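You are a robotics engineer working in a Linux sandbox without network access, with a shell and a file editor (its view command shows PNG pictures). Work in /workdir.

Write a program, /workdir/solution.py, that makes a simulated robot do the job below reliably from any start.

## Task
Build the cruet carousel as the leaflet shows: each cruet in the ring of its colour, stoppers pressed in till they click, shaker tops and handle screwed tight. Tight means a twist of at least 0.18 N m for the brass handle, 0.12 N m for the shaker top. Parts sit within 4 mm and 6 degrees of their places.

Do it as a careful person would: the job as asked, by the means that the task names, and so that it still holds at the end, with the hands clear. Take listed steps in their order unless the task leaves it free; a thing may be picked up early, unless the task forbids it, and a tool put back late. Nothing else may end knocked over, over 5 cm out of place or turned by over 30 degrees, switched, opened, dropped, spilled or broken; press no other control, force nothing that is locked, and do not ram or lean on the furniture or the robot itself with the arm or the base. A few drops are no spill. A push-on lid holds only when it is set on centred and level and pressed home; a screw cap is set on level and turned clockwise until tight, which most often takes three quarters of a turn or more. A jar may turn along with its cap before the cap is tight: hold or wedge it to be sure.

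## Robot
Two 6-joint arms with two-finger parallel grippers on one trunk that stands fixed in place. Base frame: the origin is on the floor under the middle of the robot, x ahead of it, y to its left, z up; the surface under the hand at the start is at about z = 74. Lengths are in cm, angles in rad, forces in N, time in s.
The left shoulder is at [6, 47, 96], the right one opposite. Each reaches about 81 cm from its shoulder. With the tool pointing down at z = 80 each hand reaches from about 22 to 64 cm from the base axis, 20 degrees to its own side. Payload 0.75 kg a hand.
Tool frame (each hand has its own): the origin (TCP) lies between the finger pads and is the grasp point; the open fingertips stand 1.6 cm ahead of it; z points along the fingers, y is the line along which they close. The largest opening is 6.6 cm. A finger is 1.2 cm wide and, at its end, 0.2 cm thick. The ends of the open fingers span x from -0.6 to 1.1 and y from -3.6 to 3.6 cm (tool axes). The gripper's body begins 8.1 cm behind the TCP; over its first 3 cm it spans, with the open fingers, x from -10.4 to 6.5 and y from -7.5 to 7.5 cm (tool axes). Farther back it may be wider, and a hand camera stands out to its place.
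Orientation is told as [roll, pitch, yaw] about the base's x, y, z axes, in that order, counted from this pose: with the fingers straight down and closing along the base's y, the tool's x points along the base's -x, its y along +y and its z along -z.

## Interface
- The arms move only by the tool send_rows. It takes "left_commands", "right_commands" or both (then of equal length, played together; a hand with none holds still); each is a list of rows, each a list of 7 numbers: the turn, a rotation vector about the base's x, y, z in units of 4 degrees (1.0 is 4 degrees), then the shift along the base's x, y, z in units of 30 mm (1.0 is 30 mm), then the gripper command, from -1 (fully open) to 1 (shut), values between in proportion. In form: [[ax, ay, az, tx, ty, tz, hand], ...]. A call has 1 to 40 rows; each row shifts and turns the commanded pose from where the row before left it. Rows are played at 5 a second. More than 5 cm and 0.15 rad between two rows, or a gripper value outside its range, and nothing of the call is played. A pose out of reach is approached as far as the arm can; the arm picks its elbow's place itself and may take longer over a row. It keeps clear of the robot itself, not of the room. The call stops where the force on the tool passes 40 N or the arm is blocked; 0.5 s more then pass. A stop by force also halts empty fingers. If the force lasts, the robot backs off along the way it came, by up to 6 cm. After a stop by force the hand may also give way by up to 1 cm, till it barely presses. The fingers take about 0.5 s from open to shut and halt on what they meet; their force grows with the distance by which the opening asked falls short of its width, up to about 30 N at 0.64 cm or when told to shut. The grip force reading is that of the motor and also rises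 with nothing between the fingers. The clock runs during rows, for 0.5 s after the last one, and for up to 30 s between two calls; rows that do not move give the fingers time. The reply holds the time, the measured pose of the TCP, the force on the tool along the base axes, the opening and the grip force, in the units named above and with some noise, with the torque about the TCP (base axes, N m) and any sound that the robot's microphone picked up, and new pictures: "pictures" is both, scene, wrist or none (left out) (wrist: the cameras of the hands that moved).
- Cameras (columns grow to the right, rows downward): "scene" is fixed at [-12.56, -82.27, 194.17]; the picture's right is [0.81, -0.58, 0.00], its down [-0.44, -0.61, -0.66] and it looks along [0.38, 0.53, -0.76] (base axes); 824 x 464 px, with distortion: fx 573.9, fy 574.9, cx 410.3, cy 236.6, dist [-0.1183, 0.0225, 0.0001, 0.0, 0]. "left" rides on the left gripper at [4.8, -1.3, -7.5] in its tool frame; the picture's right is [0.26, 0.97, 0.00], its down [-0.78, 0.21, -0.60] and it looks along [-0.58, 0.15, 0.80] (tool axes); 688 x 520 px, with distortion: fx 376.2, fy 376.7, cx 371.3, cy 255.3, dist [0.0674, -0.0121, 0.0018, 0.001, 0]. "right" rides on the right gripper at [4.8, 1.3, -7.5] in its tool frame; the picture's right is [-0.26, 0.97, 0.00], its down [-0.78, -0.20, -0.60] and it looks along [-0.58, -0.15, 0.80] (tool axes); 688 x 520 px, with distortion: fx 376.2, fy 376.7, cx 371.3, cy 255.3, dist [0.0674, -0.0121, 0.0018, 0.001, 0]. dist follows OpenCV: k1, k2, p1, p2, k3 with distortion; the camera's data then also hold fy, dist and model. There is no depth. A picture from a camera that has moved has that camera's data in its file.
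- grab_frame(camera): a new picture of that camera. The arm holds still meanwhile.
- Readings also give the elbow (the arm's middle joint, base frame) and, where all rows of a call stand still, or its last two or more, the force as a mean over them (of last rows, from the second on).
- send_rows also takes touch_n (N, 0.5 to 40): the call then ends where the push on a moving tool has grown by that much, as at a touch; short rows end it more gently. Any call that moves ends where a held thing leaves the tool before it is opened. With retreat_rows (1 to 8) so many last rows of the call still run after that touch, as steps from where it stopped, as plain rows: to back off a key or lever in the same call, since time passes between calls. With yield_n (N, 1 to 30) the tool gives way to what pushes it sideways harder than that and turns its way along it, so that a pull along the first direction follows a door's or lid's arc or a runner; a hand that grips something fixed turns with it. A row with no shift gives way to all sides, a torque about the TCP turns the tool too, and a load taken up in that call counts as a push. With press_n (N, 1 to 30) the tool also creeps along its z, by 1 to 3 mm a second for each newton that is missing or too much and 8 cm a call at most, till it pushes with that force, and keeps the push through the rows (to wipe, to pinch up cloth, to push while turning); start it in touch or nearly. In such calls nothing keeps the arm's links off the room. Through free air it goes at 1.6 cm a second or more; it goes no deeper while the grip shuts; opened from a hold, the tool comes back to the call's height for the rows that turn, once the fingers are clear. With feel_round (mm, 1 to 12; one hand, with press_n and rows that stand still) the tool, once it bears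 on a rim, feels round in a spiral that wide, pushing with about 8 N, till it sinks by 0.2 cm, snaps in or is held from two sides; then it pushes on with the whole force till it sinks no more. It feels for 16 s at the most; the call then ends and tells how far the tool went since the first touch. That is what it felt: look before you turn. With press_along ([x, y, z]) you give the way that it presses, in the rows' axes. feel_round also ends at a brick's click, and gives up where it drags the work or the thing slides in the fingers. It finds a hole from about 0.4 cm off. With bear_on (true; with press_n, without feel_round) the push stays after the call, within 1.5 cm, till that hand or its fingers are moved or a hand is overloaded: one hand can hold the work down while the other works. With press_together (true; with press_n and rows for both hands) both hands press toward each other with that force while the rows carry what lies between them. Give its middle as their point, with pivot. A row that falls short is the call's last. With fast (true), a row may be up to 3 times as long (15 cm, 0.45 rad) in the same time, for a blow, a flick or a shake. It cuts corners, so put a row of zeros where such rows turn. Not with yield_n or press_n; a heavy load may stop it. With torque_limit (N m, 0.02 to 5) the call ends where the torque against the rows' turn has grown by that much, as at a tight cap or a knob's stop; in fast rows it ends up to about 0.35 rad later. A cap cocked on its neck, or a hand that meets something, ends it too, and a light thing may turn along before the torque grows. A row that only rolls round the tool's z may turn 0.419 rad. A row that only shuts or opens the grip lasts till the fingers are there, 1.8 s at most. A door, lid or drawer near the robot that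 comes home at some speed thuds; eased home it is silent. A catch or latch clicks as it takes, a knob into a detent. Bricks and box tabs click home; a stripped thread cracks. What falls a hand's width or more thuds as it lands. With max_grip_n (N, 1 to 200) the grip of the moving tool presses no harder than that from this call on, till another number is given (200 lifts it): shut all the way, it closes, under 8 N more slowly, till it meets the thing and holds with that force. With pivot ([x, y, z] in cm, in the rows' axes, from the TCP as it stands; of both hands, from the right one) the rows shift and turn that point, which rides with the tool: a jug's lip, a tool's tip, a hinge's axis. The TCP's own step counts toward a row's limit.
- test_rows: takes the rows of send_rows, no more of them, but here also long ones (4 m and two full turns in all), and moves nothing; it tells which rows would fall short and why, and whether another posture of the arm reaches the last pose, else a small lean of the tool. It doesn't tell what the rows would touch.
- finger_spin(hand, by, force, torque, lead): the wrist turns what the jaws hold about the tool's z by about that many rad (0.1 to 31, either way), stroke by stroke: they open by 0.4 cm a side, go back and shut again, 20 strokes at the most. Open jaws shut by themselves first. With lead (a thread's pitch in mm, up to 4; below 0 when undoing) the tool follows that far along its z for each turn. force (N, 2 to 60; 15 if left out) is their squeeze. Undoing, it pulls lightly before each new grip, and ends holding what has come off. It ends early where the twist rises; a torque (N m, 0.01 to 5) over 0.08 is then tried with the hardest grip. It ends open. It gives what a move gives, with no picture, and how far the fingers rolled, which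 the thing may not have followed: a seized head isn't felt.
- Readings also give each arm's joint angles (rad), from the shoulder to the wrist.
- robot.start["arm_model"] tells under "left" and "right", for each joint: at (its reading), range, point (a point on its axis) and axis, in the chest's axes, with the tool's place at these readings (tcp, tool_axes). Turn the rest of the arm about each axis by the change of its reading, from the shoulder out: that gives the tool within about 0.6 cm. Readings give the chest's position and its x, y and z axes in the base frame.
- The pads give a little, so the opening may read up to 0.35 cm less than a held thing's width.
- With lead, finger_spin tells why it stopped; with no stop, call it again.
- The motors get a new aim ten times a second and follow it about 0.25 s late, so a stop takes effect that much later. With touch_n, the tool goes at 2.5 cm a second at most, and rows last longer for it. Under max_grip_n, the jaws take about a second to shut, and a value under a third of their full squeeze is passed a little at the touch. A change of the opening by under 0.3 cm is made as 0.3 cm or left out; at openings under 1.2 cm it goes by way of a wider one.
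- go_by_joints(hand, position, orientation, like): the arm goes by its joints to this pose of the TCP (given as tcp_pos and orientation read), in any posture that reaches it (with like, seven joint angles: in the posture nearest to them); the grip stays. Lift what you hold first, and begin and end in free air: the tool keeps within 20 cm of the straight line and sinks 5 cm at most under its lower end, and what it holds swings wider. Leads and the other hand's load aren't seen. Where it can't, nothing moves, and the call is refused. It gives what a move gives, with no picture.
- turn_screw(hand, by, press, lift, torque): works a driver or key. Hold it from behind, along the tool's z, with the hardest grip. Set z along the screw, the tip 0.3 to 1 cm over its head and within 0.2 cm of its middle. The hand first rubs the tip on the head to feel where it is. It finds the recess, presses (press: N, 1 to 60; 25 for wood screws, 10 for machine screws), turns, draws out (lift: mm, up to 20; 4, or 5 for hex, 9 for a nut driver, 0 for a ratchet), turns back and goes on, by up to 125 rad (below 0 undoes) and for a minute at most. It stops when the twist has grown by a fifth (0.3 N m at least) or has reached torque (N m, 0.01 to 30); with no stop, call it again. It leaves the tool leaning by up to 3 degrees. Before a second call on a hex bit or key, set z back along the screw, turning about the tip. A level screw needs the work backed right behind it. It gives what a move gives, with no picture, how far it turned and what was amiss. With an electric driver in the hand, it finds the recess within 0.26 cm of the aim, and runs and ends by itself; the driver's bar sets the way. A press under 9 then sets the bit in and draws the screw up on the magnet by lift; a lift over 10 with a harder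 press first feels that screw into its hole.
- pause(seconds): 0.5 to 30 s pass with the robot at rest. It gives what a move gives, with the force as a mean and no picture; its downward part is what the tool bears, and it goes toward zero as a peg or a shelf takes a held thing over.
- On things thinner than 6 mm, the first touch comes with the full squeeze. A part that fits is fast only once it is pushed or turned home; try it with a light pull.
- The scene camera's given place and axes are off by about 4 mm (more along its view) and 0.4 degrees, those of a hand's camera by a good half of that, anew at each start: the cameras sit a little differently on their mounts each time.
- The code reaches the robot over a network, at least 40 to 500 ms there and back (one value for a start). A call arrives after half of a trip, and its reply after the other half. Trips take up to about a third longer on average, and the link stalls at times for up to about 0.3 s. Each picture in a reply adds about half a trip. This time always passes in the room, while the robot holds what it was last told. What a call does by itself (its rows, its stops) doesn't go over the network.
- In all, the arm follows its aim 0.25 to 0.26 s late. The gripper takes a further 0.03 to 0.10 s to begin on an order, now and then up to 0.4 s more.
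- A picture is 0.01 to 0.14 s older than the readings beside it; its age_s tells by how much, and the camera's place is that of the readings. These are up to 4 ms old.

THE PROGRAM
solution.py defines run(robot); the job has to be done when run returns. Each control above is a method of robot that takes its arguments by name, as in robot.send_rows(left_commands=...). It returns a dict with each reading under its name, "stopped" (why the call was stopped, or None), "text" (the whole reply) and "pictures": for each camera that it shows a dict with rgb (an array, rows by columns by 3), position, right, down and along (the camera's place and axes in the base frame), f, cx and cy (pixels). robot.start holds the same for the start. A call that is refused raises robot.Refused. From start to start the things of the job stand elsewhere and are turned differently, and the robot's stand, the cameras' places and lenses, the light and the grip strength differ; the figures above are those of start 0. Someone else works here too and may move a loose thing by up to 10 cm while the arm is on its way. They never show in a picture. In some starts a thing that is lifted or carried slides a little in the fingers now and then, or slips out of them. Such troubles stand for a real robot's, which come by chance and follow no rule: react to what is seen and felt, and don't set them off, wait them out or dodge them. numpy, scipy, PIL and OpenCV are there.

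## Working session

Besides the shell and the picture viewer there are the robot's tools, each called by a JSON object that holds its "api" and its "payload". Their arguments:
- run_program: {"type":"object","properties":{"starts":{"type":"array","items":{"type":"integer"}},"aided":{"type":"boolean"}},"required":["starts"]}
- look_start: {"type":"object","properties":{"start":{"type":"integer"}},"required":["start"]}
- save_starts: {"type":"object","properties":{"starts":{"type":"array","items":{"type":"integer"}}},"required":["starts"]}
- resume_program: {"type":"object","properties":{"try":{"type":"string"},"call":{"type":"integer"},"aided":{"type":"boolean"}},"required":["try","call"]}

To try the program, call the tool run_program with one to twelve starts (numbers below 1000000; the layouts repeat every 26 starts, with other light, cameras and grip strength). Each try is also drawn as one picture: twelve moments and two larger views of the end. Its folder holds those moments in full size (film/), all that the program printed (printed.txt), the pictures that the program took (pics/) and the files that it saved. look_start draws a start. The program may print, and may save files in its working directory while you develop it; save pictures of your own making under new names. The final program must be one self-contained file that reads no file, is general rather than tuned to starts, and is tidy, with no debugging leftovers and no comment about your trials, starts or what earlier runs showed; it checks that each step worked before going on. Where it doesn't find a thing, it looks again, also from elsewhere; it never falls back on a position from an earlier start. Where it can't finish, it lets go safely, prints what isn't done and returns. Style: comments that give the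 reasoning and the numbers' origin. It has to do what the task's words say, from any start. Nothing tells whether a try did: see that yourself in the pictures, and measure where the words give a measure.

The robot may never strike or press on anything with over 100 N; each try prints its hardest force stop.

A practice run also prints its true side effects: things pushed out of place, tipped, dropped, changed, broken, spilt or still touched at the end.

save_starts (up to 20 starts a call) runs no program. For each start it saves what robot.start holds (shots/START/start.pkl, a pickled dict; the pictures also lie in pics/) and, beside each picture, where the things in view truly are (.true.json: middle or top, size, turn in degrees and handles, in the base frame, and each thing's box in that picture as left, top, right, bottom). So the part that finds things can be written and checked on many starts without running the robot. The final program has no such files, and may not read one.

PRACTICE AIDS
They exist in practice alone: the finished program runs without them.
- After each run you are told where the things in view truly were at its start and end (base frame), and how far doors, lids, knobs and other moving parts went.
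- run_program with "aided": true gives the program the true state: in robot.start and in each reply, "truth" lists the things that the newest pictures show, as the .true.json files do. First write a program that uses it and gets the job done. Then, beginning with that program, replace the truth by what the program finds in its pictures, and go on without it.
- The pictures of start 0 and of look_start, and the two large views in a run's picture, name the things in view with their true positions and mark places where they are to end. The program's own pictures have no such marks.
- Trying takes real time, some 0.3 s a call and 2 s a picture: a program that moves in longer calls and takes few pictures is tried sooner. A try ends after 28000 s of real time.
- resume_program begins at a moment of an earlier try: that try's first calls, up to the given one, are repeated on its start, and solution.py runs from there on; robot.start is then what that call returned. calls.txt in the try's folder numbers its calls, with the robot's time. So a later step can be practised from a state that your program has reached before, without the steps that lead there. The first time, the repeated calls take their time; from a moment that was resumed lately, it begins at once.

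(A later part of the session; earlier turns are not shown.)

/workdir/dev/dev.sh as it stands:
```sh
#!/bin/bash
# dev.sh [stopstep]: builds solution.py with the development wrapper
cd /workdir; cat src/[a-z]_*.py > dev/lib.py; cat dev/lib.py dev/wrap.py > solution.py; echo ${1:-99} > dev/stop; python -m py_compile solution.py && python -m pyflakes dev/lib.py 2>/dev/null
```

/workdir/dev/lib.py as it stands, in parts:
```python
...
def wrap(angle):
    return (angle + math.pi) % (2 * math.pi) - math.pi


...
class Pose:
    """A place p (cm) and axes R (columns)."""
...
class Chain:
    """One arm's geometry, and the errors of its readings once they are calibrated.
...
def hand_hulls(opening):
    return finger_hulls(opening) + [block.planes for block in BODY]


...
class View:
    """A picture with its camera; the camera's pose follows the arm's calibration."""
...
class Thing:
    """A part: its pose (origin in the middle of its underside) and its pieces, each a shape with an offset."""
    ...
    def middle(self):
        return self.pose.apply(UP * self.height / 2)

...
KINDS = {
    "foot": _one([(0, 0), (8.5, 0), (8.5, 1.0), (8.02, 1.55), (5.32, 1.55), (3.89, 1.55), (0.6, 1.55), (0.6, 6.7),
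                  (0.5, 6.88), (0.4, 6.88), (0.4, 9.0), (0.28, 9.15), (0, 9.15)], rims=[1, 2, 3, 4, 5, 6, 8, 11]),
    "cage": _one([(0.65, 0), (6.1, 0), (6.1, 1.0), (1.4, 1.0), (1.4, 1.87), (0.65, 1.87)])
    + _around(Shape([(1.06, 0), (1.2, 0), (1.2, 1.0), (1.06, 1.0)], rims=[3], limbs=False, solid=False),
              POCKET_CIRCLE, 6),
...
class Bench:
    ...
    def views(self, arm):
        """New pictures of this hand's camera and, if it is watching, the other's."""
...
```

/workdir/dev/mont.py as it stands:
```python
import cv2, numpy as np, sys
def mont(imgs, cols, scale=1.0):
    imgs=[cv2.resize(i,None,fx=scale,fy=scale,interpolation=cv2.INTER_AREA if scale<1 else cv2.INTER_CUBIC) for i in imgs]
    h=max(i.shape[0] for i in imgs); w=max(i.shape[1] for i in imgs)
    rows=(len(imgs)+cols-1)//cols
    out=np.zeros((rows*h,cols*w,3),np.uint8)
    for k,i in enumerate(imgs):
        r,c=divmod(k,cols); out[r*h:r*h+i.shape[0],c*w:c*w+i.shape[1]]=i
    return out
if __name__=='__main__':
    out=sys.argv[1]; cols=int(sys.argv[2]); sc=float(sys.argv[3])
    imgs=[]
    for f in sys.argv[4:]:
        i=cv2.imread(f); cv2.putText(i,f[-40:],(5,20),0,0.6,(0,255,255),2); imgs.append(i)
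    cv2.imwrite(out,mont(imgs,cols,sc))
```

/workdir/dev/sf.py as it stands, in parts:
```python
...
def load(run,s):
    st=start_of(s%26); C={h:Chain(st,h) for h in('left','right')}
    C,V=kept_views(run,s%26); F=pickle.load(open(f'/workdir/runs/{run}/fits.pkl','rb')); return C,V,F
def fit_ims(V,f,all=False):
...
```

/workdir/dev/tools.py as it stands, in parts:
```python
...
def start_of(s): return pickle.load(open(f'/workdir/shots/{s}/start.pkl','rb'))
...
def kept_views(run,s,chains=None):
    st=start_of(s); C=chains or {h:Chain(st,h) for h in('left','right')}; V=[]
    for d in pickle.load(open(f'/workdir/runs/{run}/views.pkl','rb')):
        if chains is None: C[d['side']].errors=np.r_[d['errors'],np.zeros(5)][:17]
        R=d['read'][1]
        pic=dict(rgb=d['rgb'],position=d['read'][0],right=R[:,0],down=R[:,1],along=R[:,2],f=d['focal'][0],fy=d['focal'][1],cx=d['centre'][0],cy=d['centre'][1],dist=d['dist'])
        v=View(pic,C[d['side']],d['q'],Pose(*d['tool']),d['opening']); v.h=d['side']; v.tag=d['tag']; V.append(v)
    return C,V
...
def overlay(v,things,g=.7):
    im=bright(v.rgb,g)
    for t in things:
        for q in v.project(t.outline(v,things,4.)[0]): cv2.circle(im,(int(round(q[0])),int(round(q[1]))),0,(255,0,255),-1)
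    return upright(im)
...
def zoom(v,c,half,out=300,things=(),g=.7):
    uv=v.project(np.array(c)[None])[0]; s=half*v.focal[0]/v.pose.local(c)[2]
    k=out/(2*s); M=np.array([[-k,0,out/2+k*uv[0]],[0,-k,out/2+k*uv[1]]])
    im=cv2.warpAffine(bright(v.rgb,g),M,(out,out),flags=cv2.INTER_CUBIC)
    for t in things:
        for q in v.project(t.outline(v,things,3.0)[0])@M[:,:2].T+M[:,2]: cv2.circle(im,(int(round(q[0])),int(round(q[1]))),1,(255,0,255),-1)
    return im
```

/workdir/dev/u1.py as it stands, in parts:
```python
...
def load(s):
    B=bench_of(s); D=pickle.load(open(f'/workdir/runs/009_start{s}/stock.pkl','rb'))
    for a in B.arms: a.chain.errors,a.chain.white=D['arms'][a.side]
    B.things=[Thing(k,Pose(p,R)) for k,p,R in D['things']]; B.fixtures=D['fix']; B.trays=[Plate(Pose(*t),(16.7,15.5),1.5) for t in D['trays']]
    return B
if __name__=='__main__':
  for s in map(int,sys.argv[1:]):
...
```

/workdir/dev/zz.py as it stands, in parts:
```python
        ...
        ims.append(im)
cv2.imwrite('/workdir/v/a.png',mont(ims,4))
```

```bash
cd /workdir; for s in 0 1 3 9 19 24; do echo $s $(stat -c %y runs/025_start$s/st/s_0_* | cut -c12-19) $(stat -c %y runs/025_start$s/st/s_1_* | cut -c12-19) $(stat -c %y runs/025_start$s/st/s_9_* | cut -c12-19) $(stat -c %y runs/025_start$s/st/s_12_* 2>/dev/null| cut -c12-19) $(stat -c %y runs/025_start$s/st/s_13_* 2>/dev/null| cut -c12-19)  $(stat -c %y runs/025_start$s/log.txt | cut -c12-19) pics $(ls runs/025_start$s/pics | wc -l) $(tail -1 runs/025_start$s/log.txt); done; ls -la --time-style=full-iso runs/025_start1/st | awk '{print $7, $9}' | cut -c1-8,19-30 | sort | paste - - - -; grep -c grab runs/025_start1/calls.txt; nproc; free -m
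```

```text
0 14:58:38 15:02:27 15:11:28 15:14:39 15:24:09 15:46:42 pics 456 751 1525.6 == END cpu 188 MB 290
1 14:58:37 15:02:34 15:11:20 15:14:52 15:26:32 16:56:07 pics 458 1367 2984.5 == END cpu 105 MB 356
3 14:59:10 15:02:59 15:09:49 15:12:21 15:22:43 15:51:14 pics 474 792 1607.3 == END cpu 320 MB 330
9 14:58:37 15:02:31 15:19:00 15:31:29 pics 416 627 1165.6 == END cpu 63 MB 309
19 14:58:38 15:02:02 15:10:06 15:13:14 15:22:24 pics 242 416 810.2 == END cpu 45 MB 328
24 14:59:10 15:02:30 15:09:54 15:12:32 15:21:30 15:30:29 pics 296 563 994.5 == END cpu 68 MB 291
 	14:58:37 s_0_0_30.91	15:02:34 s_1_52_26.2	15:03:34 s_2_66_36.7
15:04:39 s_3_89_30.4	15:05:41 s_4_110_25.	15:06:37 s_5_130_30.	15:07:39 s_6_150_33.
15:09:22 s_7_187_32.	15:10:21 s_8_207_27.	15:11:20 s_9_228_32.	15:12:26 s_10_249_28
15:13:34 s_11_270_28	15:14:52 s_12_296_28	15:26:32 s_13_419_28	15:26:53 s_14_424_25
15:27:55 s_15_445_23	15:28:56 s_16_465_22	15:30:01 s_17_487_15	15:31:01 s_18_509_13
15:34:08 s_19_558_24	15:35:38 s_20_579_22	15:37:05 s_21_601_24	15:38:04 s_22_614_30
15:39:21 s_23_634_26	15:39:52 s_24_643_26	15:41:13 .	15:41:13 s_25_666_14
16:57:40 ..			
226
2
               total        used        free      shared  buff/cache   available
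Mem:            3984         332        3699          13         153        3652
Swap:              0           0           0
```

```bash
cd /workdir; awk '$1>=296 && $1<=419' runs/025_start1/log.txt | cut -c1-130 | head -90
```

```text
 296  563.1     fit foot 0.38 plat 0.54 coll 0.37 [ 0.1 -0.2 -0.3]
 296  563.1     fit hand 0.53 [ 0.5 -0.4 -0.9]
 296  563.1   .measure handle True off [ 0.5 -0.4  7.7] tilt 0.1
 296  563.1 == STEP 12 screw the handle tight cpu 56 MB 281
 296  563.1 >screw handle[29.26  1.18 82.42]
 296  563.1  >screw_stroke handle[29.26  1.18 82.42]
 296  563.1  <screw_stroke stroke(3.21 l handle -5.60 [29.25  1.23 88.22]/0.00) 
 296  563.1  >park L
 298  570.0  .watch R[ 24.86 -18.09  99.13]/0.54
 301  576.2    fit foot 0.37 plat 0.51 coll 0.32 hand 0.51 [ 0.   0.1 -0.1]
 301  576.2    fit hand 0.56 [ 0.2 -0.2  0.2]
 301  576.2  .measure handle True off [ 0.2 -0.2  7.2] tilt 0.3
 302  578.7  .push L miss [-1.5 -1.1 -1. ] F [ 2.7 -5.2  0.9] z 88.49
 303  579.7  .push L miss [-0.6  0.2 -1.3] F [-1.   0.8  1.4] z 88.19
 304  580.9  .shut w 2.49 grip 32.8
 305  585.8  !! stopped in row 12 (left hand): the torque grew by the amount asked; the commanded pose is now the measured one
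 305  585.8  .bear L miss [0.5 0.4 1.3] F [ 1.  -1.1  3.2] n 57 f 2 w 2.49 tw -0.027
 306  587.6  .bear L miss [-0.2  0.4  0.2] F [ 0.3 -1.9  8.6] n 1 f 2 w 2.49 tw 0.078
 307  589.4  .bear L miss [-0.2  0.5  0.2] F [-1.2  1.2 10.6] n 1 f 2 w 2.49 tw 0.065
 308  591.1  .bear L miss [-0.1  0.4  0.1] F [ 2.5 -2.7 13.1] n 1 f 2 w 2.49 tw 0.057
 309  592.9  .bear L miss [-0.1  0.5  0.1] F [ 1.5 -3.  12.7] n 1 f 2 w 2.49 tw 0.075
 310  594.7  .bear L miss [-0.1  0.5  0.2] F [ 3.  -3.  12.1] n 1 f 2 w 2.49 tw 0.038
 312  606.2  .bear L miss [-0.2 -0.1 -0.6] F [ 0.9 -2.6  8.5] n 45 f 2 w 2.49 tw 0.049
 316  608.9    fit foot 0.30 plat 0.51 coll 0.31 hand 0.30 [-0.1  0.2 -0.4]
 316  608.9    fit hand 0.51 [ 0.3 -0.3  0.3]
 316  608.9  .measure handle True off [ 0.3 -0.3  6.5] tilt 0.3
 319  624.3  .push L miss [-1.3 -1.1  0.9] F [  5.2 -11.1  -1. ] z 88.09
 320  625.5  .shut w 2.49 grip 33.2
 322  643.3  .bear L miss [ 0.4 -0.3  0.6] F [  6.  -11.3   2.4] n 57 f 2 w 2.49 tw 0.021
 326  645.9    fit foot 0.29 plat 0.50 coll 0.28 hand 0.27 [-0.2  0.2 -0.3]
 326  645.9    fit hand 0.52 [ 0.3 -0.2 -0.2]
 326  645.9  .measure handle True off [ 0.3 -0.2  5.2] tilt 0.5
 329  660.9  .push L miss [-1.2 -0.7  0.3] F [ 4.4 -9.5 -0.7] z 87.97
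 330  662.1  .shut w 2.49 grip 33.4
 331  663.7  !! stopped in row 5 (left hand): the torque grew by the amount asked; the commanded pose is now the measured one
 331  663.7  .bear L miss [-0.1 -0.3  1.2] F [ 1.2 -2.2  0.9] n 57 f 2 w 2.49 tw -0.028
 332  665.5  .bear L miss [-0.3 -0.5  0. ] F [ 3.1 -6.2  7.4] n 1 f 2 w 2.49 tw 0.011
 333  667.4  .bear L miss [-0.2 -0.4  0.1] F [ 1.9 -4.3  8.7] n 1 f 2 w 2.49 tw 0.042
 334  669.1  .bear L miss [-0.2 -0.4 -0. ] F [ 1.8 -3.9  7.6] n 1 f 2 w 2.49 tw 0.021
 335  670.9  .bear L miss [-0.2 -0.5 -0. ] F [-2.4  5.4  5.1] n 1 f 2 w 2.49 tw 0.037
 336  672.7  .bear L miss [-0.3 -0.5  0. ] F [-0.8  2.   8.3] n 1 f 2 w 2.49 tw 0.053
 338  686.8  .bear L miss [ 0.3 -0.4 -0.8] F [ 2.  -6.1  9.4] n 52 f 2 w 2.49 tw -0.028
 342  689.4    fit foot 0.25 plat 0.47 coll 0.38 hand 0.23 [-0.1 -0.  -0.2]
 342  689.4    fit hand 0.52 [ 0.5 -0.3  0.9]
 342  689.4  .measure handle True off [ 0.5 -0.3  4.3] tilt 0.4
 345  704.4  .push L miss [-1.8 -1.9  0.1] F [ 5.2 -9.9 -1.7] z 87.89
 346  705.6  .shut w 2.49 grip 33.0
 347  707.0  !! stopped in row 3 (left hand): the torque grew by the amount asked; the commanded pose is now the measured one
 347  707.0  .bear L miss [ 0.1 -1.1  1.4] F [ 1.1 -2.2  1.1] n 57 f 2 w 2.49 tw -0.001
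 348  708.8  .bear L miss [-0.1 -1.1  0.1] F [ 1.1 -4.5  7.3] n 1 f 2 w 2.49 tw 0.052
 349  710.6  .bear L miss [-0.2 -1.1  0.1] F [ 2.3 -5.2  7.5] n 1 f 2 w 2.49 tw 0.011
 350  712.4  .bear L miss [-0.4 -1.1  0.1] F [-0.8 -0.1  3.7] n 1 f 2 w 2.49 tw 0.013
 351  714.1  .bear L miss [-0.5 -1.   0.1] F [-0.1  0.9  3.2] n 1 f 2 w 2.49 tw 0.003
 352  715.9  .bear L miss [-0.6 -1.1  0.1] F [-3.3  3.4  3.4] n 1 f 2 w 2.49 tw 0.057
 354  730.2  .bear L miss [ 0.8 -0.4 -0.4] F [-0.3 -2.2  7.3] n 52 f 2 w 2.49 tw 0.032
 358  732.7    fit foot 0.23 plat 0.48 coll 0.34 hand 0.21 [-0.1  0.1 -0.3]
 358  732.7    fit hand 0.54 [ 0.4 -0.2  0.5]
 358  732.7  .measure handle True off [ 0.4 -0.2  3.1] tilt 0.4
 361  748.2  .push L miss [-2.6 -0.2 -0.3] F [  6.3 -11.   -1.2] z 87.76
 362  749.4  .shut w 2.49 grip 33.0
 363  750.8  !! stopped in row 3 (left hand): the torque grew by the amount asked; the commanded pose is now the measured one
 363  750.8  .bear L miss [-0.   0.5  1.3] F [ 1.4 -1.6  0. ] n 57 f 2 w 2.49 tw 0.008
 364  752.5  .bear L miss [-0.   0.3 -0. ] F [-3.4  6.9  3.9] n 1 f 2 w 2.49 tw 0.017
 365  754.3  .bear L miss [0.  0.5 0.1] F [-3.3  6.3  5.4] n 1 f 2 w 2.49 tw 0.034
 366  756.1  .bear L miss [0.1 0.5 0. ] F [ 2.2 -1.8 12.8] n 1 f 2 w 2.49 tw 0.047
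 367  757.9  .bear L miss [0.  0.5 0. ] F [-3.   6.   6.4] n 1 f 2 w 2.49 tw 0.051
 368  759.7  .bear L miss [0.1 0.5 0.1] F [-2.8  5.6  5.5] n 1 f 2 w 2.49 tw 0.023
 370  772.5  .bear L miss [-0.1  0.2 -0.9] F [ 0.8 -3.5 10. ] n 52 f 2 w 2.49 tw 0.017
 374  774.9    fit foot 0.24 plat 0.48 coll 0.37 hand 0.21 [-0.  -0.  -0.3]
 374  774.9    fit hand 0.50 [ 0.5 -0.1  0.6]
 374  774.9  .measure handle True off [ 0.5 -0.1  2. ] tilt 0.4
 377  790.1  .push L miss [-1.1 -0.8  0. ] F [  5.  -10.5  -1.2] z 87.65
 378  791.2  .shut w 2.49 grip 32.9
 379  792.9  !! stopped in row 5 (left hand): the torque grew by the amount asked; the commanded pose is now the measured one
 379  792.9  .bear L miss [ 0.2 -0.4  1.2] F [ 1.2 -0.7  1.4] n 57 f 2 w 2.49 tw -0.044
 380  794.7  .bear L miss [-0.1 -0.5  0. ] F [-1.1  1.3  2.5] n 1 f 2 w 2.49 tw -0.005
 381  796.5  .bear L miss [-0.1 -0.5  0. ] F [ 1.  -2.6  6.6] n 1 f 2 w 2.49 tw 0.023
 382  798.3  .bear L miss [-0.  -0.5 -0. ] F [ 1.3 -3.6  7. ] n 1 f 2 w 2.49 tw 0.031
 383  800.1  .bear L miss [-0.1 -0.4 -0. ] F [ 1.9 -3.4  8.2] n 1 f 2 w 2.49 tw 0.051
 384  801.9  .bear L miss [-0.2 -0.4 -0. ] F [-1.   0.5  7. ] n 1 f 2 w 2.49 tw 0.015
 386  814.7  .bear L miss [ 0.2 -0.3 -0.8] F [ 2.6 -5.4 11.1] n 52 f 2 w 2.49 tw 0.030
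 390  817.2    fit foot 0.22 plat 0.48 coll 0.44 hand 0.21 [ 0.1  0.1 -0.4]
 390  817.2    fit hand 0.46 [ 0.6 -0.2  0.8]
 390  817.2  .measure handle True off [ 0.6 -0.2  1. ] tilt 0.3
 393  832.5  .push L miss [-0.2  0.6 -0. ] F [  5.  -10.1  -2.4] z 87.53
 394  833.7  .shut w 2.49 grip 33.0
 395  835.3  !! stopped in row 4 (left hand): the torque grew by the amount asked; the commanded pose is now the measured one
 395  835.3  .bear L miss [0.  0.9 1.2] F [ 0.5 -2.3  2.2] n 57 f 2 w 2.49 tw -0.016
 396  837.0  .bear L miss [-0.1  0.8  0. ] F [-4.   8.8  5.6] n 1 f 2 w 2.49 tw 0.016
 397  838.8  .bear L miss [ 0.1  0.7 -0.1] F [-1.7  0.7  9.9] n 1 f 2 w 2.49 tw 0.024
```

```bash
cd /workdir
cat > dev/v.py <<'EOF'
from tools import *
def allp(f):
    out=[]
    with open(f,'rb') as h:
        while True:
            try: out.append(pickle.load(h))
            except EOFError: return out
class Run:
    def __init__(self,name):
        self.dir=glob.glob(f'/workdir/runs/{name}')[0]; self.s=int(self.dir.split('start')[1])
        self.meta={d['n']:d for d in allp(self.dir+'/views.pkl')}; self.fits=allp(self.dir+'/fits.pkl') if os.path.exists(self.dir+'/fits.pkl') else []
        self.st=start_of(self.s%26); self.C={h:Chain(self.st,h) for h in('left','right')}
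        if self.fits: self.use(self.fits[0])
    def calls(self): return {c[0]:c for c in allp(self.dir+'/calls.pkl')}
    def use(self,F):
        for h,c in self.C.items(): c.errors,c.white=F['arms'][h]
    def view(self,n):
        d=self.meta[n]; R=d['read'][1]; f=glob.glob(f"{self.dir}/pics/*{n:03d}_{d['side']}.png")
        rgb=cv2.imread(sorted(f,key=len)[0])[:,:,::-1]
        pic=dict(rgb=rgb,position=d['read'][0],right=R[:,0],down=R[:,1],along=R[:,2],f=d['focal'][0],fy=d['focal'][1],cx=d['centre'][0],cy=d['centre'][1],dist=d['dist'])
        v=View(pic,self.C[d['side']],d['q'],Pose(*d['tool']),d['opening']); v.h=d['side']; v.n=n; return v
    def snap(self,n):
        F=[f for f in self.fits if max(v[0] for v in f['views'])<=n][-1]; self.use(F)
        V=[self.view(v[0]) for v in F['views']]
        for v,m in zip(V,F['views']): v.other_hands=[(Pose(*p),hand_hulls(V[0].opening)) for p in m[2]]
        T=[Thing(k,Pose(p,R)) for k,p,R,_ in F['things']]
        return V,T,[t for t,x in zip(T,F['things']) if x[3]]
    def job(self,step):
        import lib
        f=glob.glob(f'{self.dir}/st/s_{step}_*.pkl')[0]
        class U(pickle.Unpickler):
            def persistent_load(s,i): return getattr(lib,i[1]) if i[0]=='class' else None if i[0]=='robot' else KINDS[i[1]]
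        return U(open(f,'rb')).load()[2]
if __name__=='__main__':
    ims=[]; half=float(sys.argv[1])
    for a in sys.argv[2:]:
        name,ns=a.split(':'); R=Run(name.replace('.','_start'))
        for n in map(int,ns.split(',')):
            V,T,L=R.snap(n)
            for v in V[:2]:
                for things in ((),T):
                    im=zoom(v,L[0].middle(),half,320,things) if half else (overlay(v,T) if things else None)
                    if im is not None: cv2.putText(im,f'{name}:{v.n}{v.h[0]}',(3,12),0,.45,(0,255,255),1); ims.append(im)
    cv2.imwrite('/workdir/v/a.png',mont(ims,4 if half else 2))
EOF
awk '$1>=395 && $1<=419' runs/025_start1/log.txt | cut -c1-130 | grep -v fit; awk '$1>=150 && $1<=172' runs/025_start1/log.txt | cut -c1-130 | tail -22
```

```text
 395  835.3  !! stopped in row 4 (left hand): the torque grew by the amount asked; the commanded pose is now the measured one
 395  835.3  .bear L miss [0.  0.9 1.2] F [ 0.5 -2.3  2.2] n 57 f 2 w 2.49 tw -0.016
 396  837.0  .bear L miss [-0.1  0.8  0. ] F [-4.   8.8  5.6] n 1 f 2 w 2.49 tw 0.016
 397  838.8  .bear L miss [ 0.1  0.7 -0.1] F [-1.7  0.7  9.9] n 1 f 2 w 2.49 tw 0.024
 398  840.6  .bear L miss [ 0.2  0.7 -0.1] F [-2.4  2.4 10.3] n 1 f 2 w 2.49 tw 0.023
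 399  842.4  .bear L miss [ 0.4  0.5 -0.2] F [ 2.  -1.4 11.9] n 1 f 2 w 2.49 tw -0.000
 400  844.1  .bear L miss [ 0.4  0.5 -0.2] F [ 1.4 -2.  10.3] n 1 f 2 w 2.49 tw 0.037
 402  857.8  .bear L miss [ 0.2 -0.6 -4.4] F [ 3.2 -7.9  3.6] n 52 f 2 w 2.49 tw 0.281
 406  860.3  .measure handle True off [ 0.4 -0.4  0.4] tilt 0.3
 409  875.5  .push L miss [-2.4 -0.3 -1.8] F [ 2.  -4.9 -3. ] z 87.49
 410  876.7  .shut w 2.49 grip 33.0
 411  878.0  !! stopped in row 3 (left hand): the torque grew by the amount asked; the commanded pose is now the measured one
 411  878.0  .bear L miss [0.1 0.3 1.2] F [ 1.6 -2.3  2.1] n 57 f 2 w 2.49 tw 0.013
 412  879.8  .bear L miss [ 0.1  0.2 -0. ] F [-3.6  6.9  5.1] n 1 f 2 w 2.49 tw 0.349
 413  881.6  .bear L miss [ 0.2  0.1 -0.3] F [ 0.7 -2.9 12.5] n 1 f 2 w 2.49 tw 0.296
 414  883.4  .bear L miss [ 0.  -0.1 -0.3] F [-1.   0.8  6.3] n 1 f 2 w 2.49 tw 0.481
 418  886.0  .measure handle True off [ 0.2 -0.2  0.5] tilt 0.1
 419  888.6 == STEP 13 read the rings' colours cpu 60 MB 281
 419  888.6 >park R
 152  311.5      fit ball 0.81 [-0.6 -0.1  0. ]
 153  316.1    .push L miss [-0.5  0.4 -1.8] F [ 0.7 -1.3  2.9] z 78.80
 154  317.6    .push L miss [-1.   1.8 -1.2] F [ 0.9 -0.9  3.2] z 77.10
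 155  318.5    .push L miss [-2.1  2.5 -1.2] F [-2.4  1.7  3.4] z 76.80
 156  320.1    .shut w 1.83 grip 19.5
 157  321.3   >insert L seat[24.87 -0.1  75.55] .
 158  323.9    .watch R[ 27.63 -14.65  86.95]/0.55
 160  333.2    .approach L miss [ 0.2 -0.1 -0.1] F [ 1.3 -2.8  2.8] z 79.69
 162  333.2      fit foot 0.28 cage 0.55 ball 0.84 ball 0.78 ball 0.00 [0.1 0.5 0.4]
 162  333.2      fit ball 0.29 foot 0.31 cage 0.53 ball 0.84 ball 0.78 ball 0.00 [ 0.7  0.2 -0.4] [ 0.1  0.1 -0. ]
 162  333.2    .look hold [0.34 0.04 2.19] tilt 0.1 w 1.83
 163  336.3    .approach L miss [-0.6 -0.3  0.7] F [ 1.  -1.6  1.6] z 79.11
 164  337.5    .push L miss [-0.7 -0.4 -0.3] F [ 0.1 -1.2  3.4] z 78.26
 165  338.5    .push L miss [-0.6 -0.3 -0.1] F [-0.1 -0.1  5.6] z 78.16
 165  338.5   >let_go L
 170  342.6     fit foot 0.39 cage 0.42 ball 0.70 ball 0.76 ball 0.00 [ 0.   0.1 -0.1]
 170  342.6     fit ball 0.02 [-0.   0.4  0. ]
 170  342.6   .measure ball False off [-0.   0.4  0. ] tilt 0.0
 170  342.6   >miss ball[24.9  -0.04 75.53]
 170  342.6 PRINT Trying again, since the ball is not in its seat.
 170  342.6 >free_hands
 170  342.6  >let_go L
```

```bash
cd /workdir; awk '$1>=643 && $1<=760' runs/025_start1/log.txt | cut -c1-125 | sed 's/fit foot.* \[/fit car [/; s/stopped in row/row/; s/; the commanded.*//' | head -120
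```

```text
 643 1274.0 == STEP 24 shaker top cpu 79 MB 281
 643 1274.0 >fit_one top
 643 1274.0  >mount top[ 37.08 -36.57  74.5 ] seat[26.14  7.   83.24] plan(2.01 r 0.00)
 643 1274.0   >pick top[ 37.08 -36.57  74.5 ] plan(2.01 r 0.00)
 645 1279.2      fit top 0.58 [ 0.5 -0.1  0. ]
 646 1283.3    .push R miss [0.8 0.7 0.3] F [2.9 1.3 2.7] z 78.90
 647 1285.0    .push R miss [-0.6  0.4 -0.8] F [ 1.1 -0.4  3. ] z 76.70
 648 1286.0    .push R miss [-2.1 -0.2 -1. ] F [-3.7 -1.5  1.5] z 76.40
 649 1287.7    .shut w 3.27 grip 33.3
 650 1288.9   >insert R seat[26.14  7.   83.24] .
 651 1295.0    .watch L[14.43 15.4  95.31]/0.55
 653 1304.5    .approach R miss [ 2.6 -4.7 -1.1] F [-1.  -6.5  0.6] z 87.37
 655 1304.5      fit foot 0.16 plat 0.43 coll 0.21 hand 0.21 pepp 0.19 soy 0.25 chil 0.23 salt 0.28 vine 0.25 lid 0.40 stop 0
 655 1304.5      fit top 0.53 foot 0.17 plat 0.42 coll 0.20 hand 0.24 pepp 0.46 soy 0.25 chil 0.27 salt 0.31 vine 0.25 lid 0.
 655 1304.5    .look hold [ 0.25 -0.    1.68] tilt 1.8 w 3.27
 656 1308.0    .approach R miss [-0.4  2.9  2.3] F [0.7 1.9 3. ] z 86.74
 657 1310.2    .approach R miss [-1.4 -0.1 -2.8] F [-1.2 -1.3  1.3] z 86.74
 658 1312.6    .approach R miss [-0.4  1.4  3.6] F [0.7 2.5 2.6] z 86.74
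 659 1314.6    .approach R miss [-0.5 -0.3  0.3] F [-0.3 -0.7  0.9] z 86.74
 660 1315.8    .push R miss [-0.4  1.1  2.2] F [0.5 3.4 2.3] z 85.89
 661 1317.0    .push R miss [0.2 1.  2.6] F [2.  7.3 6.9] z 85.31
 661 1317.0   >let_go R
 666 1321.6     fit foot 0.14 plat 0.40 coll 0.36 hand 0.33 pepp 0.39 soy 0.27 chil 0.34 salt 0.33 vine 0.23 lid 0.43 stop 0.
 666 1321.6     fit top 0.48 [-0.4  0.1  0.9]
 666 1321.6   .measure top True off [-0.4  0.1  6.3] tilt 2.5
 666 1321.6 == STEP 25 screw the top tight cpu 81 MB 281
 666 1321.6 >screw_stroke top[26.28  7.11 83.75]
 666 1321.6 <screw_stroke stroke(3.21 l top -5.60 [26.28  7.16 85.65]/0.00) 
 666 1321.6 >screw top[26.28  7.11 83.75]
 666 1321.6  >screw_stroke top[26.28  7.11 83.75]
 666 1321.6  <screw_stroke stroke(3.21 l top -5.60 [26.28  7.16 85.65]/0.00) 
 667 1330.3  .watch R[ 23.76 -11.9   99.88]/0.54
 670 1336.7    fit foot 0.00 plat 0.37 coll 0.15 hand 0.25 pepp 0.31 soy 0.30 chil 0.15 salt 0.32 vine 0.21 lid 0.19 stop 0.1
 670 1336.7    fit top 0.46 [ 0.3  0.3 -0. ]
 670 1336.7  .measure top True off [0.3 0.3 6.2] tilt 0.5
 671 1339.4  .push L miss [ 1.1 -1.7  0.6] F [ 0.9 -0.8  2.9] z 86.10
 672 1340.6  .push L miss [ 1.9 -0.5  0.2] F [ 0.4 -0.4  2.9] z 85.80
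 673 1342.3  .shut w 3.27 grip 33.1
 674 1346.4  !! row 9 (left hand): the torque grew by the amount asked
 674 1346.4  .bear L miss [ 0.3 -1.   2.4] F [ 2.3 -4.2  4.3] n 57 f 10 w 3.27 tw -0.035
 675 1348.2  .bear L miss [ 0.9 -0.3 -0.7] F [ 0.1 -0.2 15. ] n 1 f 10 w 3.27 tw 0.032
 676 1350.0  .bear L miss [ 0.5 -0.2 -0.7] F [ 2.  -2.8 15.6] n 1 f 10 w 3.27 tw 0.027
 677 1351.7  .bear L miss [ 0.1  0.3 -0.8] F [ 0.3 -1.3 14.4] n 1 f 10 w 3.27 tw 0.048
 678 1353.6  .bear L miss [-0.6  0.7 -0.8] F [-0.3  1.2 14.9] n 1 f 10 w 3.27 tw 0.007
 679 1355.4  .bear L miss [-0.9  0.9 -0.8] F [-0.3 -0.1 14.1] n 1 f 10 w 3.27 tw -0.002
 681 1367.2  .bear L miss [ 2.6  0.1 -1.3] F [ 2.4 -3.7 17.4] n 47 f 10 w 3.24 tw 0.027
 685 1369.8    fit foot 0.00 plat 0.28 coll 0.23 hand 0.28 pepp 0.22 soy 0.29 chil 0.18 salt 0.24 vine 0.13 lid 0.21 stop 0.1
 685 1369.8    fit top 0.21 [ 0.2 -0.1  0.4]
 685 1369.8  .measure top False off [ 0.2 -0.1  2.6] tilt 0.6
 685 1369.8 PRINT Trying again, since the top has come off its thread.
 685 1369.8 >free_hands
 685 1369.8  >let_go L
 688 1375.0  >let_go R
 691 1378.4 >screw_stroke top[26.49  7.19 83.51]
 691 1378.4 <screw_stroke stroke(3.21 l top -5.60 [26.48  7.24 85.41]/0.00) 
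 691 1378.4 >screw top[26.49  7.19 83.51]
 691 1378.4  >screw_stroke top[26.49  7.19 83.51]
 691 1378.4  <screw_stroke stroke(3.21 l top -5.60 [26.48  7.24 85.41]/0.00) 
 691 1378.4  >park L
 694 1392.6  .watch R[ 23.8  -12.17  98.09]/0.55
 697 1398.2    fit foot 0.00 plat 0.36 coll 0.18 hand 0.31 pepp 0.32 soy 0.30 chil 0.14 salt 0.32 vine 0.22 lid 0.17 stop 0.1
 697 1398.2    fit top 0.43 [ 0.1  0.7 -1.1]
 697 1398.2  .measure top True off [0.1 0.7 3.9] tilt 0.5
 698 1400.8  .push L miss [1.7 0.1 0.9] F [ 1.4 -2.1  1.7] z 85.83
 699 1402.0  .push L miss [ 2.2 -0.6  2.1] F [ 0.2 -1.1  2. ] z 85.53
 700 1403.2  .shut w 3.30 grip 33.0
 701 1404.7  !! row 3 (left hand): the torque grew by the amount asked
 701 1404.7  .bear L miss [ 0.8 -0.   3.2] F [-0.8  2.3  1.6] n 57 f 10 w 3.30 tw 0.013
 702 1406.5  .bear L miss [ 0.2  1.  -1.2] F [-0.3  0.1 13.4] n 1 f 10 w 3.30 tw 0.030
 703 1408.3  .bear L miss [-0.   1.2 -1.5] F [-0.9  2.1 14.6] n 1 f 10 w 3.30 tw 0.001
 704 1410.1  .bear L miss [ 0.   0.7 -1.5] F [-2.6  6.1 16.3] n 1 f 10 w 3.30 tw 0.008
 705 1411.8  .bear L miss [ 0.3  0.9 -1.5] F [-2.1  3.  15.3] n 1 f 10 w 3.30 tw 0.030
 706 1413.6  .bear L miss [ 0.6  1.1 -1.4] F [-1.9  2.7 13.5] n 1 f 10 w 3.30 tw 0.032
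 708 1426.5  .bear L miss [ 6.6  0.8 -1.5] F [ 4.3 -3.2 18.6] n 52 f 10 w 3.27 tw 0.148
 712 1429.1    fit foot 0.00 plat 0.43 coll 0.18 hand 0.25 pepp 0.25 soy 0.18 chil 0.16 salt 0.32 vine 0.18 lid 0.16 stop 0.1
 712 1429.1    fit top 0.40 [ 0.6 -0.5  0.8]
 712 1429.1  .measure top True off [ 0.6 -0.5  1. ] tilt 1.8
 715 1444.9  .push L miss [ 1.2 -1.4  1. ] F [ 3.9 -8.  -2.3] z 85.21
 716 1446.6  .shut w 3.27 grip 33.0
 717 1448.1  !! row 4 (left hand): the torque grew by the amount asked
 717 1448.1  .bear L miss [-0.9  0.2  2.9] F [-0.5  2.2  2.2] n 57 f 10 w 3.27 tw 0.003
 718 1449.9  .bear L miss [ 1.7  1.1 -0.8] F [-1.3  1.6 12.4] n 1 f 10 w 3.27 tw 0.061
 719 1451.7  .bear L miss [ 1.9  1.2 -1.1] F [ 1.4 -0.7 15.3] n 1 f 10 w 3.27 tw 0.129
 720 1453.5  .bear L miss [ 2.   1.3 -1.2] F [ 1.8  0.6 15.8] n 1 f 10 w 3.27 tw 0.100
 721 1455.3  .bear L miss [ 2.9  2.  -1.3] F [ 1.4  0.1 14. ] n 1 f 10 w 3.27 tw 0.150
 722 1457.1  .bear L miss [ 2.7  2.2 -1.3] F [ 0.6  1.1 12.4] n 1 f 10 w 3.27 tw 0.119
 724 1472.2  .bear L miss [ 7.4  1.6 -0.5] F [ 4.  -4.6 17.3] n 52 f 10 w 3.24 tw 0.143
 728 1474.9    fit foot 0.00 plat 0.36 coll 0.20 hand 0.31 pepp 0.34 soy 0.26 chil 0.18 salt 0.24 vine 0.21 lid 0.20 stop 0.2
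 728 1474.9    fit top 0.48 [ 0.6 -0.4  0.6]
 728 1474.9  .measure top True off [ 0.6 -0.4  1.6] tilt 1.7
 731 1490.2  .push L miss [-0.2 -1.8 -2.7] F [ 4.6 -7.5 -2. ] z 85.28
 732 1491.5  .shut w 3.21 grip 33.3
 733 1495.1  !! row 9 (left hand): the torque grew by the amount asked
 733 1495.1  .bear L miss [4.8 1.5 1.4] F [-1.2  1.4  5. ] n 57 f 10 w 3.21 tw -0.009
 734 1496.8  .bear L miss [ 3.3  1.3 -1.6] F [ 4.3 -4.2 13. ] n 1 f 10 w 3.21 tw 0.119
 735 1498.6  .bear L miss [ 3.   1.4 -1.8] F [ 2.  -1.6 14. ] n 1 f 10 w 3.21 tw 0.118
 736 1500.4  .bear L miss [ 2.5  1.6 -1.8] F [ 1.4 -1.4 14.7] n 1 f 10 w 3.21 tw 0.115
 737 1502.2  .bear L miss [ 2.2  2.3 -1.8] F [ 2.2 -1.4 15.7] n 1 f 10 w 3.21 tw 0.113
 738 1504.0  .bear L miss [ 2.6  3.  -1.9] F [ 1.4  2.4 13.9] n 1 f 10 w 3.21 tw 0.083
 740 1520.6  .bear L miss [ 7.5  0.9 -0. ] F [ 6.  -6.1 15.9] n 47 f 10 w 3.21 tw 0.112
 744 1523.3    fit foot 0.00 plat 0.44 coll 0.24 hand 0.34 pepp 0.27 soy 0.37 chil 0.20 salt 0.36 vine 0.48 lid 0.22 stop 0.4
 744 1523.3    fit top 0.18 [-0.2 -0.3 -0. ]
 744 1523.3  .measure top False off [-0.2 -0.3  2.6] tilt 1.6
 744 1523.3 PRINT Trying again, since the top has come off its thread.
 744 1523.3 >free_hands
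 744 1523.3  >let_go L
 747 1528.5  >let_go R
 750 1531.9 >screw_stroke top[28.31  7.8  83.52]
 750 1531.9 <screw_stroke stroke(3.21 l top -5.60 [28.3   7.85 85.42]/0.00) 
 750 1531.9 >screw top[28.31  7.8  83.52]
 750 1531.9  >screw_stroke top[28.31  7.8  83.52]
 750 1531.9  <screw_stroke stroke(3.21 l top -5.60 [28.3   7.85 85.42]/0.00) 
 750 1531.9  >park L
 753 1546.3  .watch R[ 25.09 -11.78  97.62]/0.54
 756 1551.9    fit foot 0.00 plat 0.44 coll 0.32 hand 0.45 pepp 0.22 soy 0.39 chil 0.19 salt 0.48 vine 0.30 lid 0.21 stop 0.2
 756 1551.9    fit top 0.51 [ 0.1 -0.  -0.6]
 756 1551.9  .measure top True off [ 0.1 -0.   0.8] tilt 2.3
 757 1554.6  .push L miss [ 2.5 -1.5  0.9] F [ 0.9 -0.6  2.8] z 85.54
 758 1555.8  .push L miss [ 2.5 -1.6 -0.6] F [ 1.1 -1.5  2.6] z 85.24
 759 1557.0  .shut w 3.27 grip 32.9
```

```bash
cd /workdir; cat runs/024_start1/printed.txt | cut -c1-200 | tail -70; cat dev/ex17.py | cut -c1-220
```

```text
{'b': (-119.0, 79.2), 'p': (21.0, 81.7), 's': (139.0, 84.6)}
6 1.4 0.03 14.5 {'b': (-118.0, 79.2), 'p': (20.0, 81.6), 's': (99.0, 84.5)} 
6 1.2 0.0 14.3 {'b': (-118.0, 79.2), 'p': (19.0, 81.6), 's': (58.0, 84.5)} 
6 0.8 0.05 12.7 {'b': (-119.0, 79.2), 'p': (17.0, 81.6), 's': (18.0, 84.4)} 
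6 0.6 0.01 12.7 {'b': (-118.0, 79.2), 'p': (17.0, 81.6), 's': (-22.0, 84.4)} 
11 -0.3 0.05 22.0 {'b': (-117.0, 79.2), 'p': (16.0, 81.5), 's': (-62.0, 84.3)} 
11 -1.6 0.05 20.2 {'b': (-118.0, 79.2), 'p': (15.0, 81.5), 's': (-102.0, 84.3)} 
11 -2.0 0.0 22.9 {'b': (-119.0, 79.2), 'p': (14.0, 81.5), 's': (-141.0, 84.3)} 
11 -2.3 0.0 21.5 {'b': (-117.0, 79.2), 'p': (14.0, 81.5), 's': (179.0, 84.2)} 
11 0.2 0.03 19.7 {'b': (-119.0, 79.3), 'p': (12.0, 81.5), 's': (139.0, 84.2)} 
11 -0.7 0.09 20.5 {'b': (-121.0, 79.3), 'p': (10.0, 81.5), 's': (99.0, 84.1)} 
11 -1.0 0.07 20.5 {'b': (-121.0, 79.2), 'p': (10.0, 81.5), 's': (59.0, 84.1)} 
11 -1.3 0.1 21.4 {'b': (-120.0, 79.2), 'p': (10.0, 81.5), 's': (19.0, 84.1)} 
16 -0.6 0.1 26.0 {'b': (-118.0, 79.3), 'p': (12.0, 81.5), 's': (-21.0, 84.0)} 
16 -3.8 0.1 24.7 {'b': (-121.0, 79.3), 'p': (6.0, 81.5), 's': (-55.0, 84.0)} 
16 -7.3 0.32 28.5 {'b': (-124.0, 79.2), 'p': (-27.0, 81.5), 's': (-87.0, 84.0)} 
16 -7.3 0.43 36.2 {'b': (-124.0, 79.2), 'p': (-66.0, 81.5), 's': (-127.0, 84.1)} 
16 -4.2 0.19 23.4 {'b': (-126.0, 79.2), 'p': (-95.0, 81.6), 's': (-156.0, 84.1)} 
16 -7.1 0.36 31.0 {'b': (-126.0, 79.2), 'p': (-130.0, 81.6), 's': (169.0, 84.1)} 
16 -6.7 -0.11 2.8 {'b': (-124.0, 79.2), 'p': (-160.0, 81.6), 's': (139.0, 84.1)} 
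16 -7.1 0.12 18.2 {'b': (-124.0, 79.2), 'p': (151.0, 81.6), 's': (90.0, 84.1)} 
21 15.3 -0.02 0.4 {'b': (-126.0, 79.2), 'p': (167.0, 81.6), 's': (106.0, 84.1)} 
21 9.5 0.04 13.1 {'b': (-127.0, 79.3), 'p': (166.0, 81.5), 's': (105.0, 84.0)} 
21 9.3 0.07 21.7 {'b': (-125.0, 79.3), 'p': (167.0, 81.5), 's': (106.0, 84.0)} 
21 9.3 0.18 20.9 {'b': (-126.0, 79.3), 'p': (165.0, 81.5), 's': (104.0, 84.0)} 
def tr(B):
    B.observer.look(); d={}
    for t in B.link.reply['truth']['things'] if isinstance(B.link.reply['truth'],dict) else B.link.reply['truth']:
        if t['name'] in('pepper shaker','shaker top','bamboo platter') and t['centre'][2]>77: d[t['name'][:1]]=[v for k,v in t.items() if 'turn' in k or 'yaw' in k][0],t['centre'][2]
    return d
def stroke(a,start,c,angles,force):
    path=[]
    for x in angles:
        R=turn(UP*x); q=a.joints_for(Pose(c-R@c,R)@start); path.append(q+a.chain.jacobian(q)[:3].T@(-UP*force/100)/STIFF)
    if not a.link.send({a:a.rows_for(path)+[row(np.zeros(6),a.grip)]*2}): a.strain=a.aim-a.joints()
def go(robot):
    B=resumed(robot,'021_start1'); T=B.things; L,R=B.left,B.right; link=B.link; B.observer=L; TAG[0]='screw'
    h=T['pepper']; seat=lambda: h.pose.apply(UP*4.66); Rr=R.pose().R
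    relax(R); print(tr(B)); R.set_opening(4.3); c=held_pose(R).p
    P=Pose([c[0],c[1],h.pose.p[2]+5.17+.25+1.6],attitude(R.bearing(c)))
    for f in(6,11,11,16,16,21):
        stroke(R,P,c,[1.4],0); R.set_opening(0,max_grip_n=200); S=R.pose(); S=Pose([c[0],c[1],S.p[2]],P.R)
        bear(R,Pose(S.p,turn(UP*1.4)@P.R),f)
        for i in range(4):
            S.p[2]=R.pose().p[2]
            stroke(R,S,c,np.linspace(1.4-.7*i,.7-.7*i,6)[1:],f); print(f,'%.1f'%(10*(R.pose().p[2]-P.p[2])),R.reading('ft_torque')[2],R.reading('wrist_force')[2],tr(B),[x for x in extra(R) if 'heard' in x] or '')
        relax(R); R.set_opening(4.3)
```

```bash
cd /workdir; cat runs/023_start1/printed.txt | cut -c1-160 | tail -40; awk '$1>=757' runs/025_start1/log.txt | grep -E "n (4|5)[0-9] f|measure" | grep -v "n 57" | cut -c1-110 | head -50
```

```text
[-0.2, -0.4, 1.1] [56.04 23.19 98.92 -3.32 59.57  3.83] {'bamboo': ([31.3, -5.6, 79.2], [-119.0]), 'pepper': ([30.1, -12.1, 81.7], [21.0]), 'shaker': ([30.0, -1
35 z 3.9 -0.02 -0.6 3.27 {'bamboo': ([31.3, -5.7, 79.2], [-116.0]), 'pepper': ([30.3, -12.5, 81.8], [-12.0]), 'shaker': ([30.2, -12.6, 84.8], [109.0])} []
35 z 7.5 -0.02 -0.9 3.27 {'bamboo': ([31.3, -5.6, 79.2], [-116.0]), 'pepper': ([30.1, -12.5, 82.2], [-46.0]), 'shaker': ([30.0, -12.5, 85.1], [75.0])} []
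33 z 6.6 0.0 -0.2 3.27 {'bamboo': ([31.2, -5.6, 79.2], [-119.0]), 'pepper': ([29.7, -12.2, 82.1], [-80.0]), 'shaker': ([29.6, -12.2, 85.0], [41.0])} []
33 z 6.4 0.05 1.3 3.27 {'bamboo': ([31.2, -5.5, 79.2], [-121.0]), 'pepper': ([29.6, -12.0, 82.1], [-114.0]), 'shaker': ([29.6, -12.0, 85.0], [7.0])} []
36 z 4.2 -0.01 -1.5 3.27 {'bamboo': ([31.2, -5.6, 79.2], [-114.0]), 'pepper': ([30.4, -12.4, 81.9], [-146.0]), 'shaker': ([30.2, -12.5, 84.9], [-23.0])} []
34 z 7.7 0.02 -0.4 3.27 {'bamboo': ([31.2, -5.6, 79.2], [-115.0]), 'pepper': ([30.1, -12.4, 82.2], [-180.0]), 'shaker': ([30.0, -12.4, 85.2], [-58.0])} []
34 z 7.2 -0.03 -1.0 3.27 {'bamboo': ([31.2, -5.6, 79.2], [-117.0]), 'pepper': ([29.9, -12.1, 82.2], [146.0]), 'shaker': ([29.9, -12.1, 85.1], [-92.0])} []
33 z 6.6 0.08 0.0 3.27 {'bamboo': ([31.2, -5.6, 79.2], [-118.0]), 'pepper': ([29.9, -12.1, 82.1], [112.0]), 'shaker': ([29.8, -12.0, 85.1], [-126.0])} []
35 z 3.0 0.0 1.4 3.27 {'bamboo': ([31.3, -5.6, 79.2], [-117.0]), 'pepper': ([30.2, -12.5, 81.7], [80.0]), 'shaker': ([30.1, -12.5, 84.7], [-158.0])} []
34 z 7.3 0.05 -0.6 3.27 {'bamboo': ([31.2, -5.6, 79.2], [-117.0]), 'pepper': ([29.9, -12.4, 82.1], [46.0]), 'shaker': ([29.8, -12.5, 85.1], [168.0])} []
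34 z 7.0 0.03 -0.5 3.27 {'bamboo': ([31.2, -5.6, 79.2], [-120.0]), 'pepper': ([29.6, -12.2, 82.1], [11.0]), 'shaker': ([29.6, -12.2, 85.1], [133.0])} []
33 z 6.3 0.03 2.1 3.27 {'bamboo': ([31.3, -5.5, 79.2], [-121.0]), 'pepper': ([29.7, -12.0, 82.0], [-22.0]), 'shaker': ([29.7, -12.0, 85.0], [99.0])} []
 760 1560.7  !! stopped in row 9 (left hand): the torque grew by the amount asked; the commanded pose is now t
 766 1580.4  !! stopped in row 30 (left hand): the torque grew by the amount asked; the commanded pose is now 
 766 1580.4  .bear L miss [ 9.   6.9 -0.2] F [-1.1  0.3  3.8] n 47 f 10 w 3.18 tw 0.032
 776 1597.0  .measure top True off [-0.8 -0.6  1.9] tilt 2.5
 781 1615.4  !! stopped in row 4 (left hand): the torque grew by the amount asked; the commanded pose is now t
 788 1638.0  .bear L miss [ 5.7  0.4 -0.6] F [ 4.6 -4.3 18. ] n 52 f 10 w 3.24 tw 0.142
 792 1640.4  .measure top True off [ 0.8 -0.5  1.7] tilt 1.5
 797 1659.9  !! stopped in row 9 (left hand): the torque grew by the amount asked; the commanded pose is now t
 803 1679.6  !! stopped in row 30 (left hand): the torque grew by the amount asked; the commanded pose is now 
 803 1679.6  .bear L miss [ 3.6 -0.   1.3] F [-1.8  1.4  4.9] n 48 f 10 w 3.24 tw -0.040
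 813 1696.3  .measure top True off [0.2 0.5 1.3] tilt 1.6
 818 1717.2  !! stopped in row 8 (left hand): the torque grew by the amount asked; the commanded pose is now t
 824 1738.3  !! stopped in row 33 (left hand): the torque grew by the amount asked; the commanded pose is now 
 824 1738.3  .bear L miss [ 3.3  1.5 -1.1] F [-1.5  1.6  4.4] n 48 f 10 w 3.21 tw -0.061
 834 1754.2  .measure top True off [0.2 0.  2.4] tilt 1.3
 844 1796.7  .measure top False off [-0.2 -0.3  0.8] tilt 1.7
 856 1827.5  .measure top True off [0.1 0.2 1.6] tilt 2.6
 860 1834.7  !! stopped in row 5 (left hand): the torque grew by the amount asked; the commanded pose is now t
 867 1858.3  .bear L miss [ 4.9  1.2 -0.3] F [ 4.2 -4.  17. ] n 51 f 10 w 3.30 tw 0.063
 871 1861.0  .measure top True off [0.  0.2 0.2] tilt 0.6
 876 1880.9  !! stopped in row 6 (left hand): the torque grew by the amount asked; the commanded pose is now t
 883 1906.2  .bear L miss [ 3.7  0.5 -0.4] F [ 3.8 -3.8 16.6] n 50 f 10 w 3.27 tw 0.149
 887 1908.8  .measure top True off [-0.6  0.1  1.8] tilt 0.3
 892 1930.7  !! stopped in row 15 (left hand): the torque grew by the amount asked; the commanded pose is now 
 899 1956.5  .bear L miss [ 3.5  2.  -0.9] F [ 0.3 -1.2 17.2] n 42 f 10 w 3.27 tw 0.071
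 903 1959.0  .measure top True off [-0.1  0.3  1.8] tilt 0.3
 908 1980.5  !! stopped in row 14 (left hand): the torque grew by the amount asked; the commanded pose is now 
 914 1997.8  !! stopped in row 22 (left hand): the torque grew by the amount asked; the commanded pose is now 
 914 1997.8  .bear L miss [3.5 2.5 0.1] F [-0.8  2.4  4.3] n 42 f 10 w 3.24 tw -0.019
 941 2041.5  .measure top True off [-0.2  0.   1.6] tilt 0.7
1005 2161.3  .measure top True off [-0.1 -0.   1.5] tilt 0.4
1069 2282.3  .measure top True off [0.4 0.1 2.1] tilt 1.7
1133 2402.5  .measure top True off [0.5 0.1 2.1] tilt 1.5
1206 2543.0  .measure top True off [ 0.1 -0.1  2.5] tilt 2.8
1210 2554.4  !! stopped in row 13 (left hand): the torque grew by the amount asked; the commanded pose is now 
1217 2574.3  .bear L miss [ 3.6  0.1 -0.9] F [ 4.  -6.8 17.1] n 43 f 10 w 3.27 tw 0.136
1221 2576.8  .measure top True off [-0.2  0.1  2.1] tilt 0.3
1226 2598.7  !! stopped in row 13 (left hand): the torque grew by the amount asked; the commanded pose is now 
1232 2617.3  !! stopped in row 25 (left hand): the torque grew by the amount asked; the commanded pose is now 
1232 2617.3  .bear L miss [2.5 1.7 0.5] F [-1.1  2.2  4.5] n 44 f 10 w 3.30 tw -0.039
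1242 2636.1  .measure top True off [-0.2  0.5  2.2] tilt 2.3
1247 2655.3  !! stopped in row 6 (left hand): the torque grew by the amount asked; the commanded pose is now t
1254 2680.3  .bear L miss [ 4.1  0.2 -0.9] F [ 3.5 -5.6 17.5] n 50 f 10 w 3.24 tw 0.093
1258 2682.8  .measure top True off [ 0.3 -0.   1.8] tilt 1.6
1263 2703.0  !! stopped in row 13 (left hand): the torque grew by the amount asked; the commanded pose is now 
1269 2718.3  !! stopped in row 22 (left hand): the torque grew by the amount asked; the commanded pose is now 
1269 2718.3  .bear L miss [ 1.9  2.7 -0. ] F [-1.4  2.7  5. ] n 44 f 10 w 3.21 tw -0.080
1279 2739.7  .measure top True off [0.4 0.4 1.8] tilt 1.9
1284 2758.7  !! stopped in row 9 (left hand): the torque grew by the amount asked; the commanded pose is now t
1290 2769.8  !! stopped in row 4 (left hand): the torque grew by the amount asked; the commanded pose is now t
```

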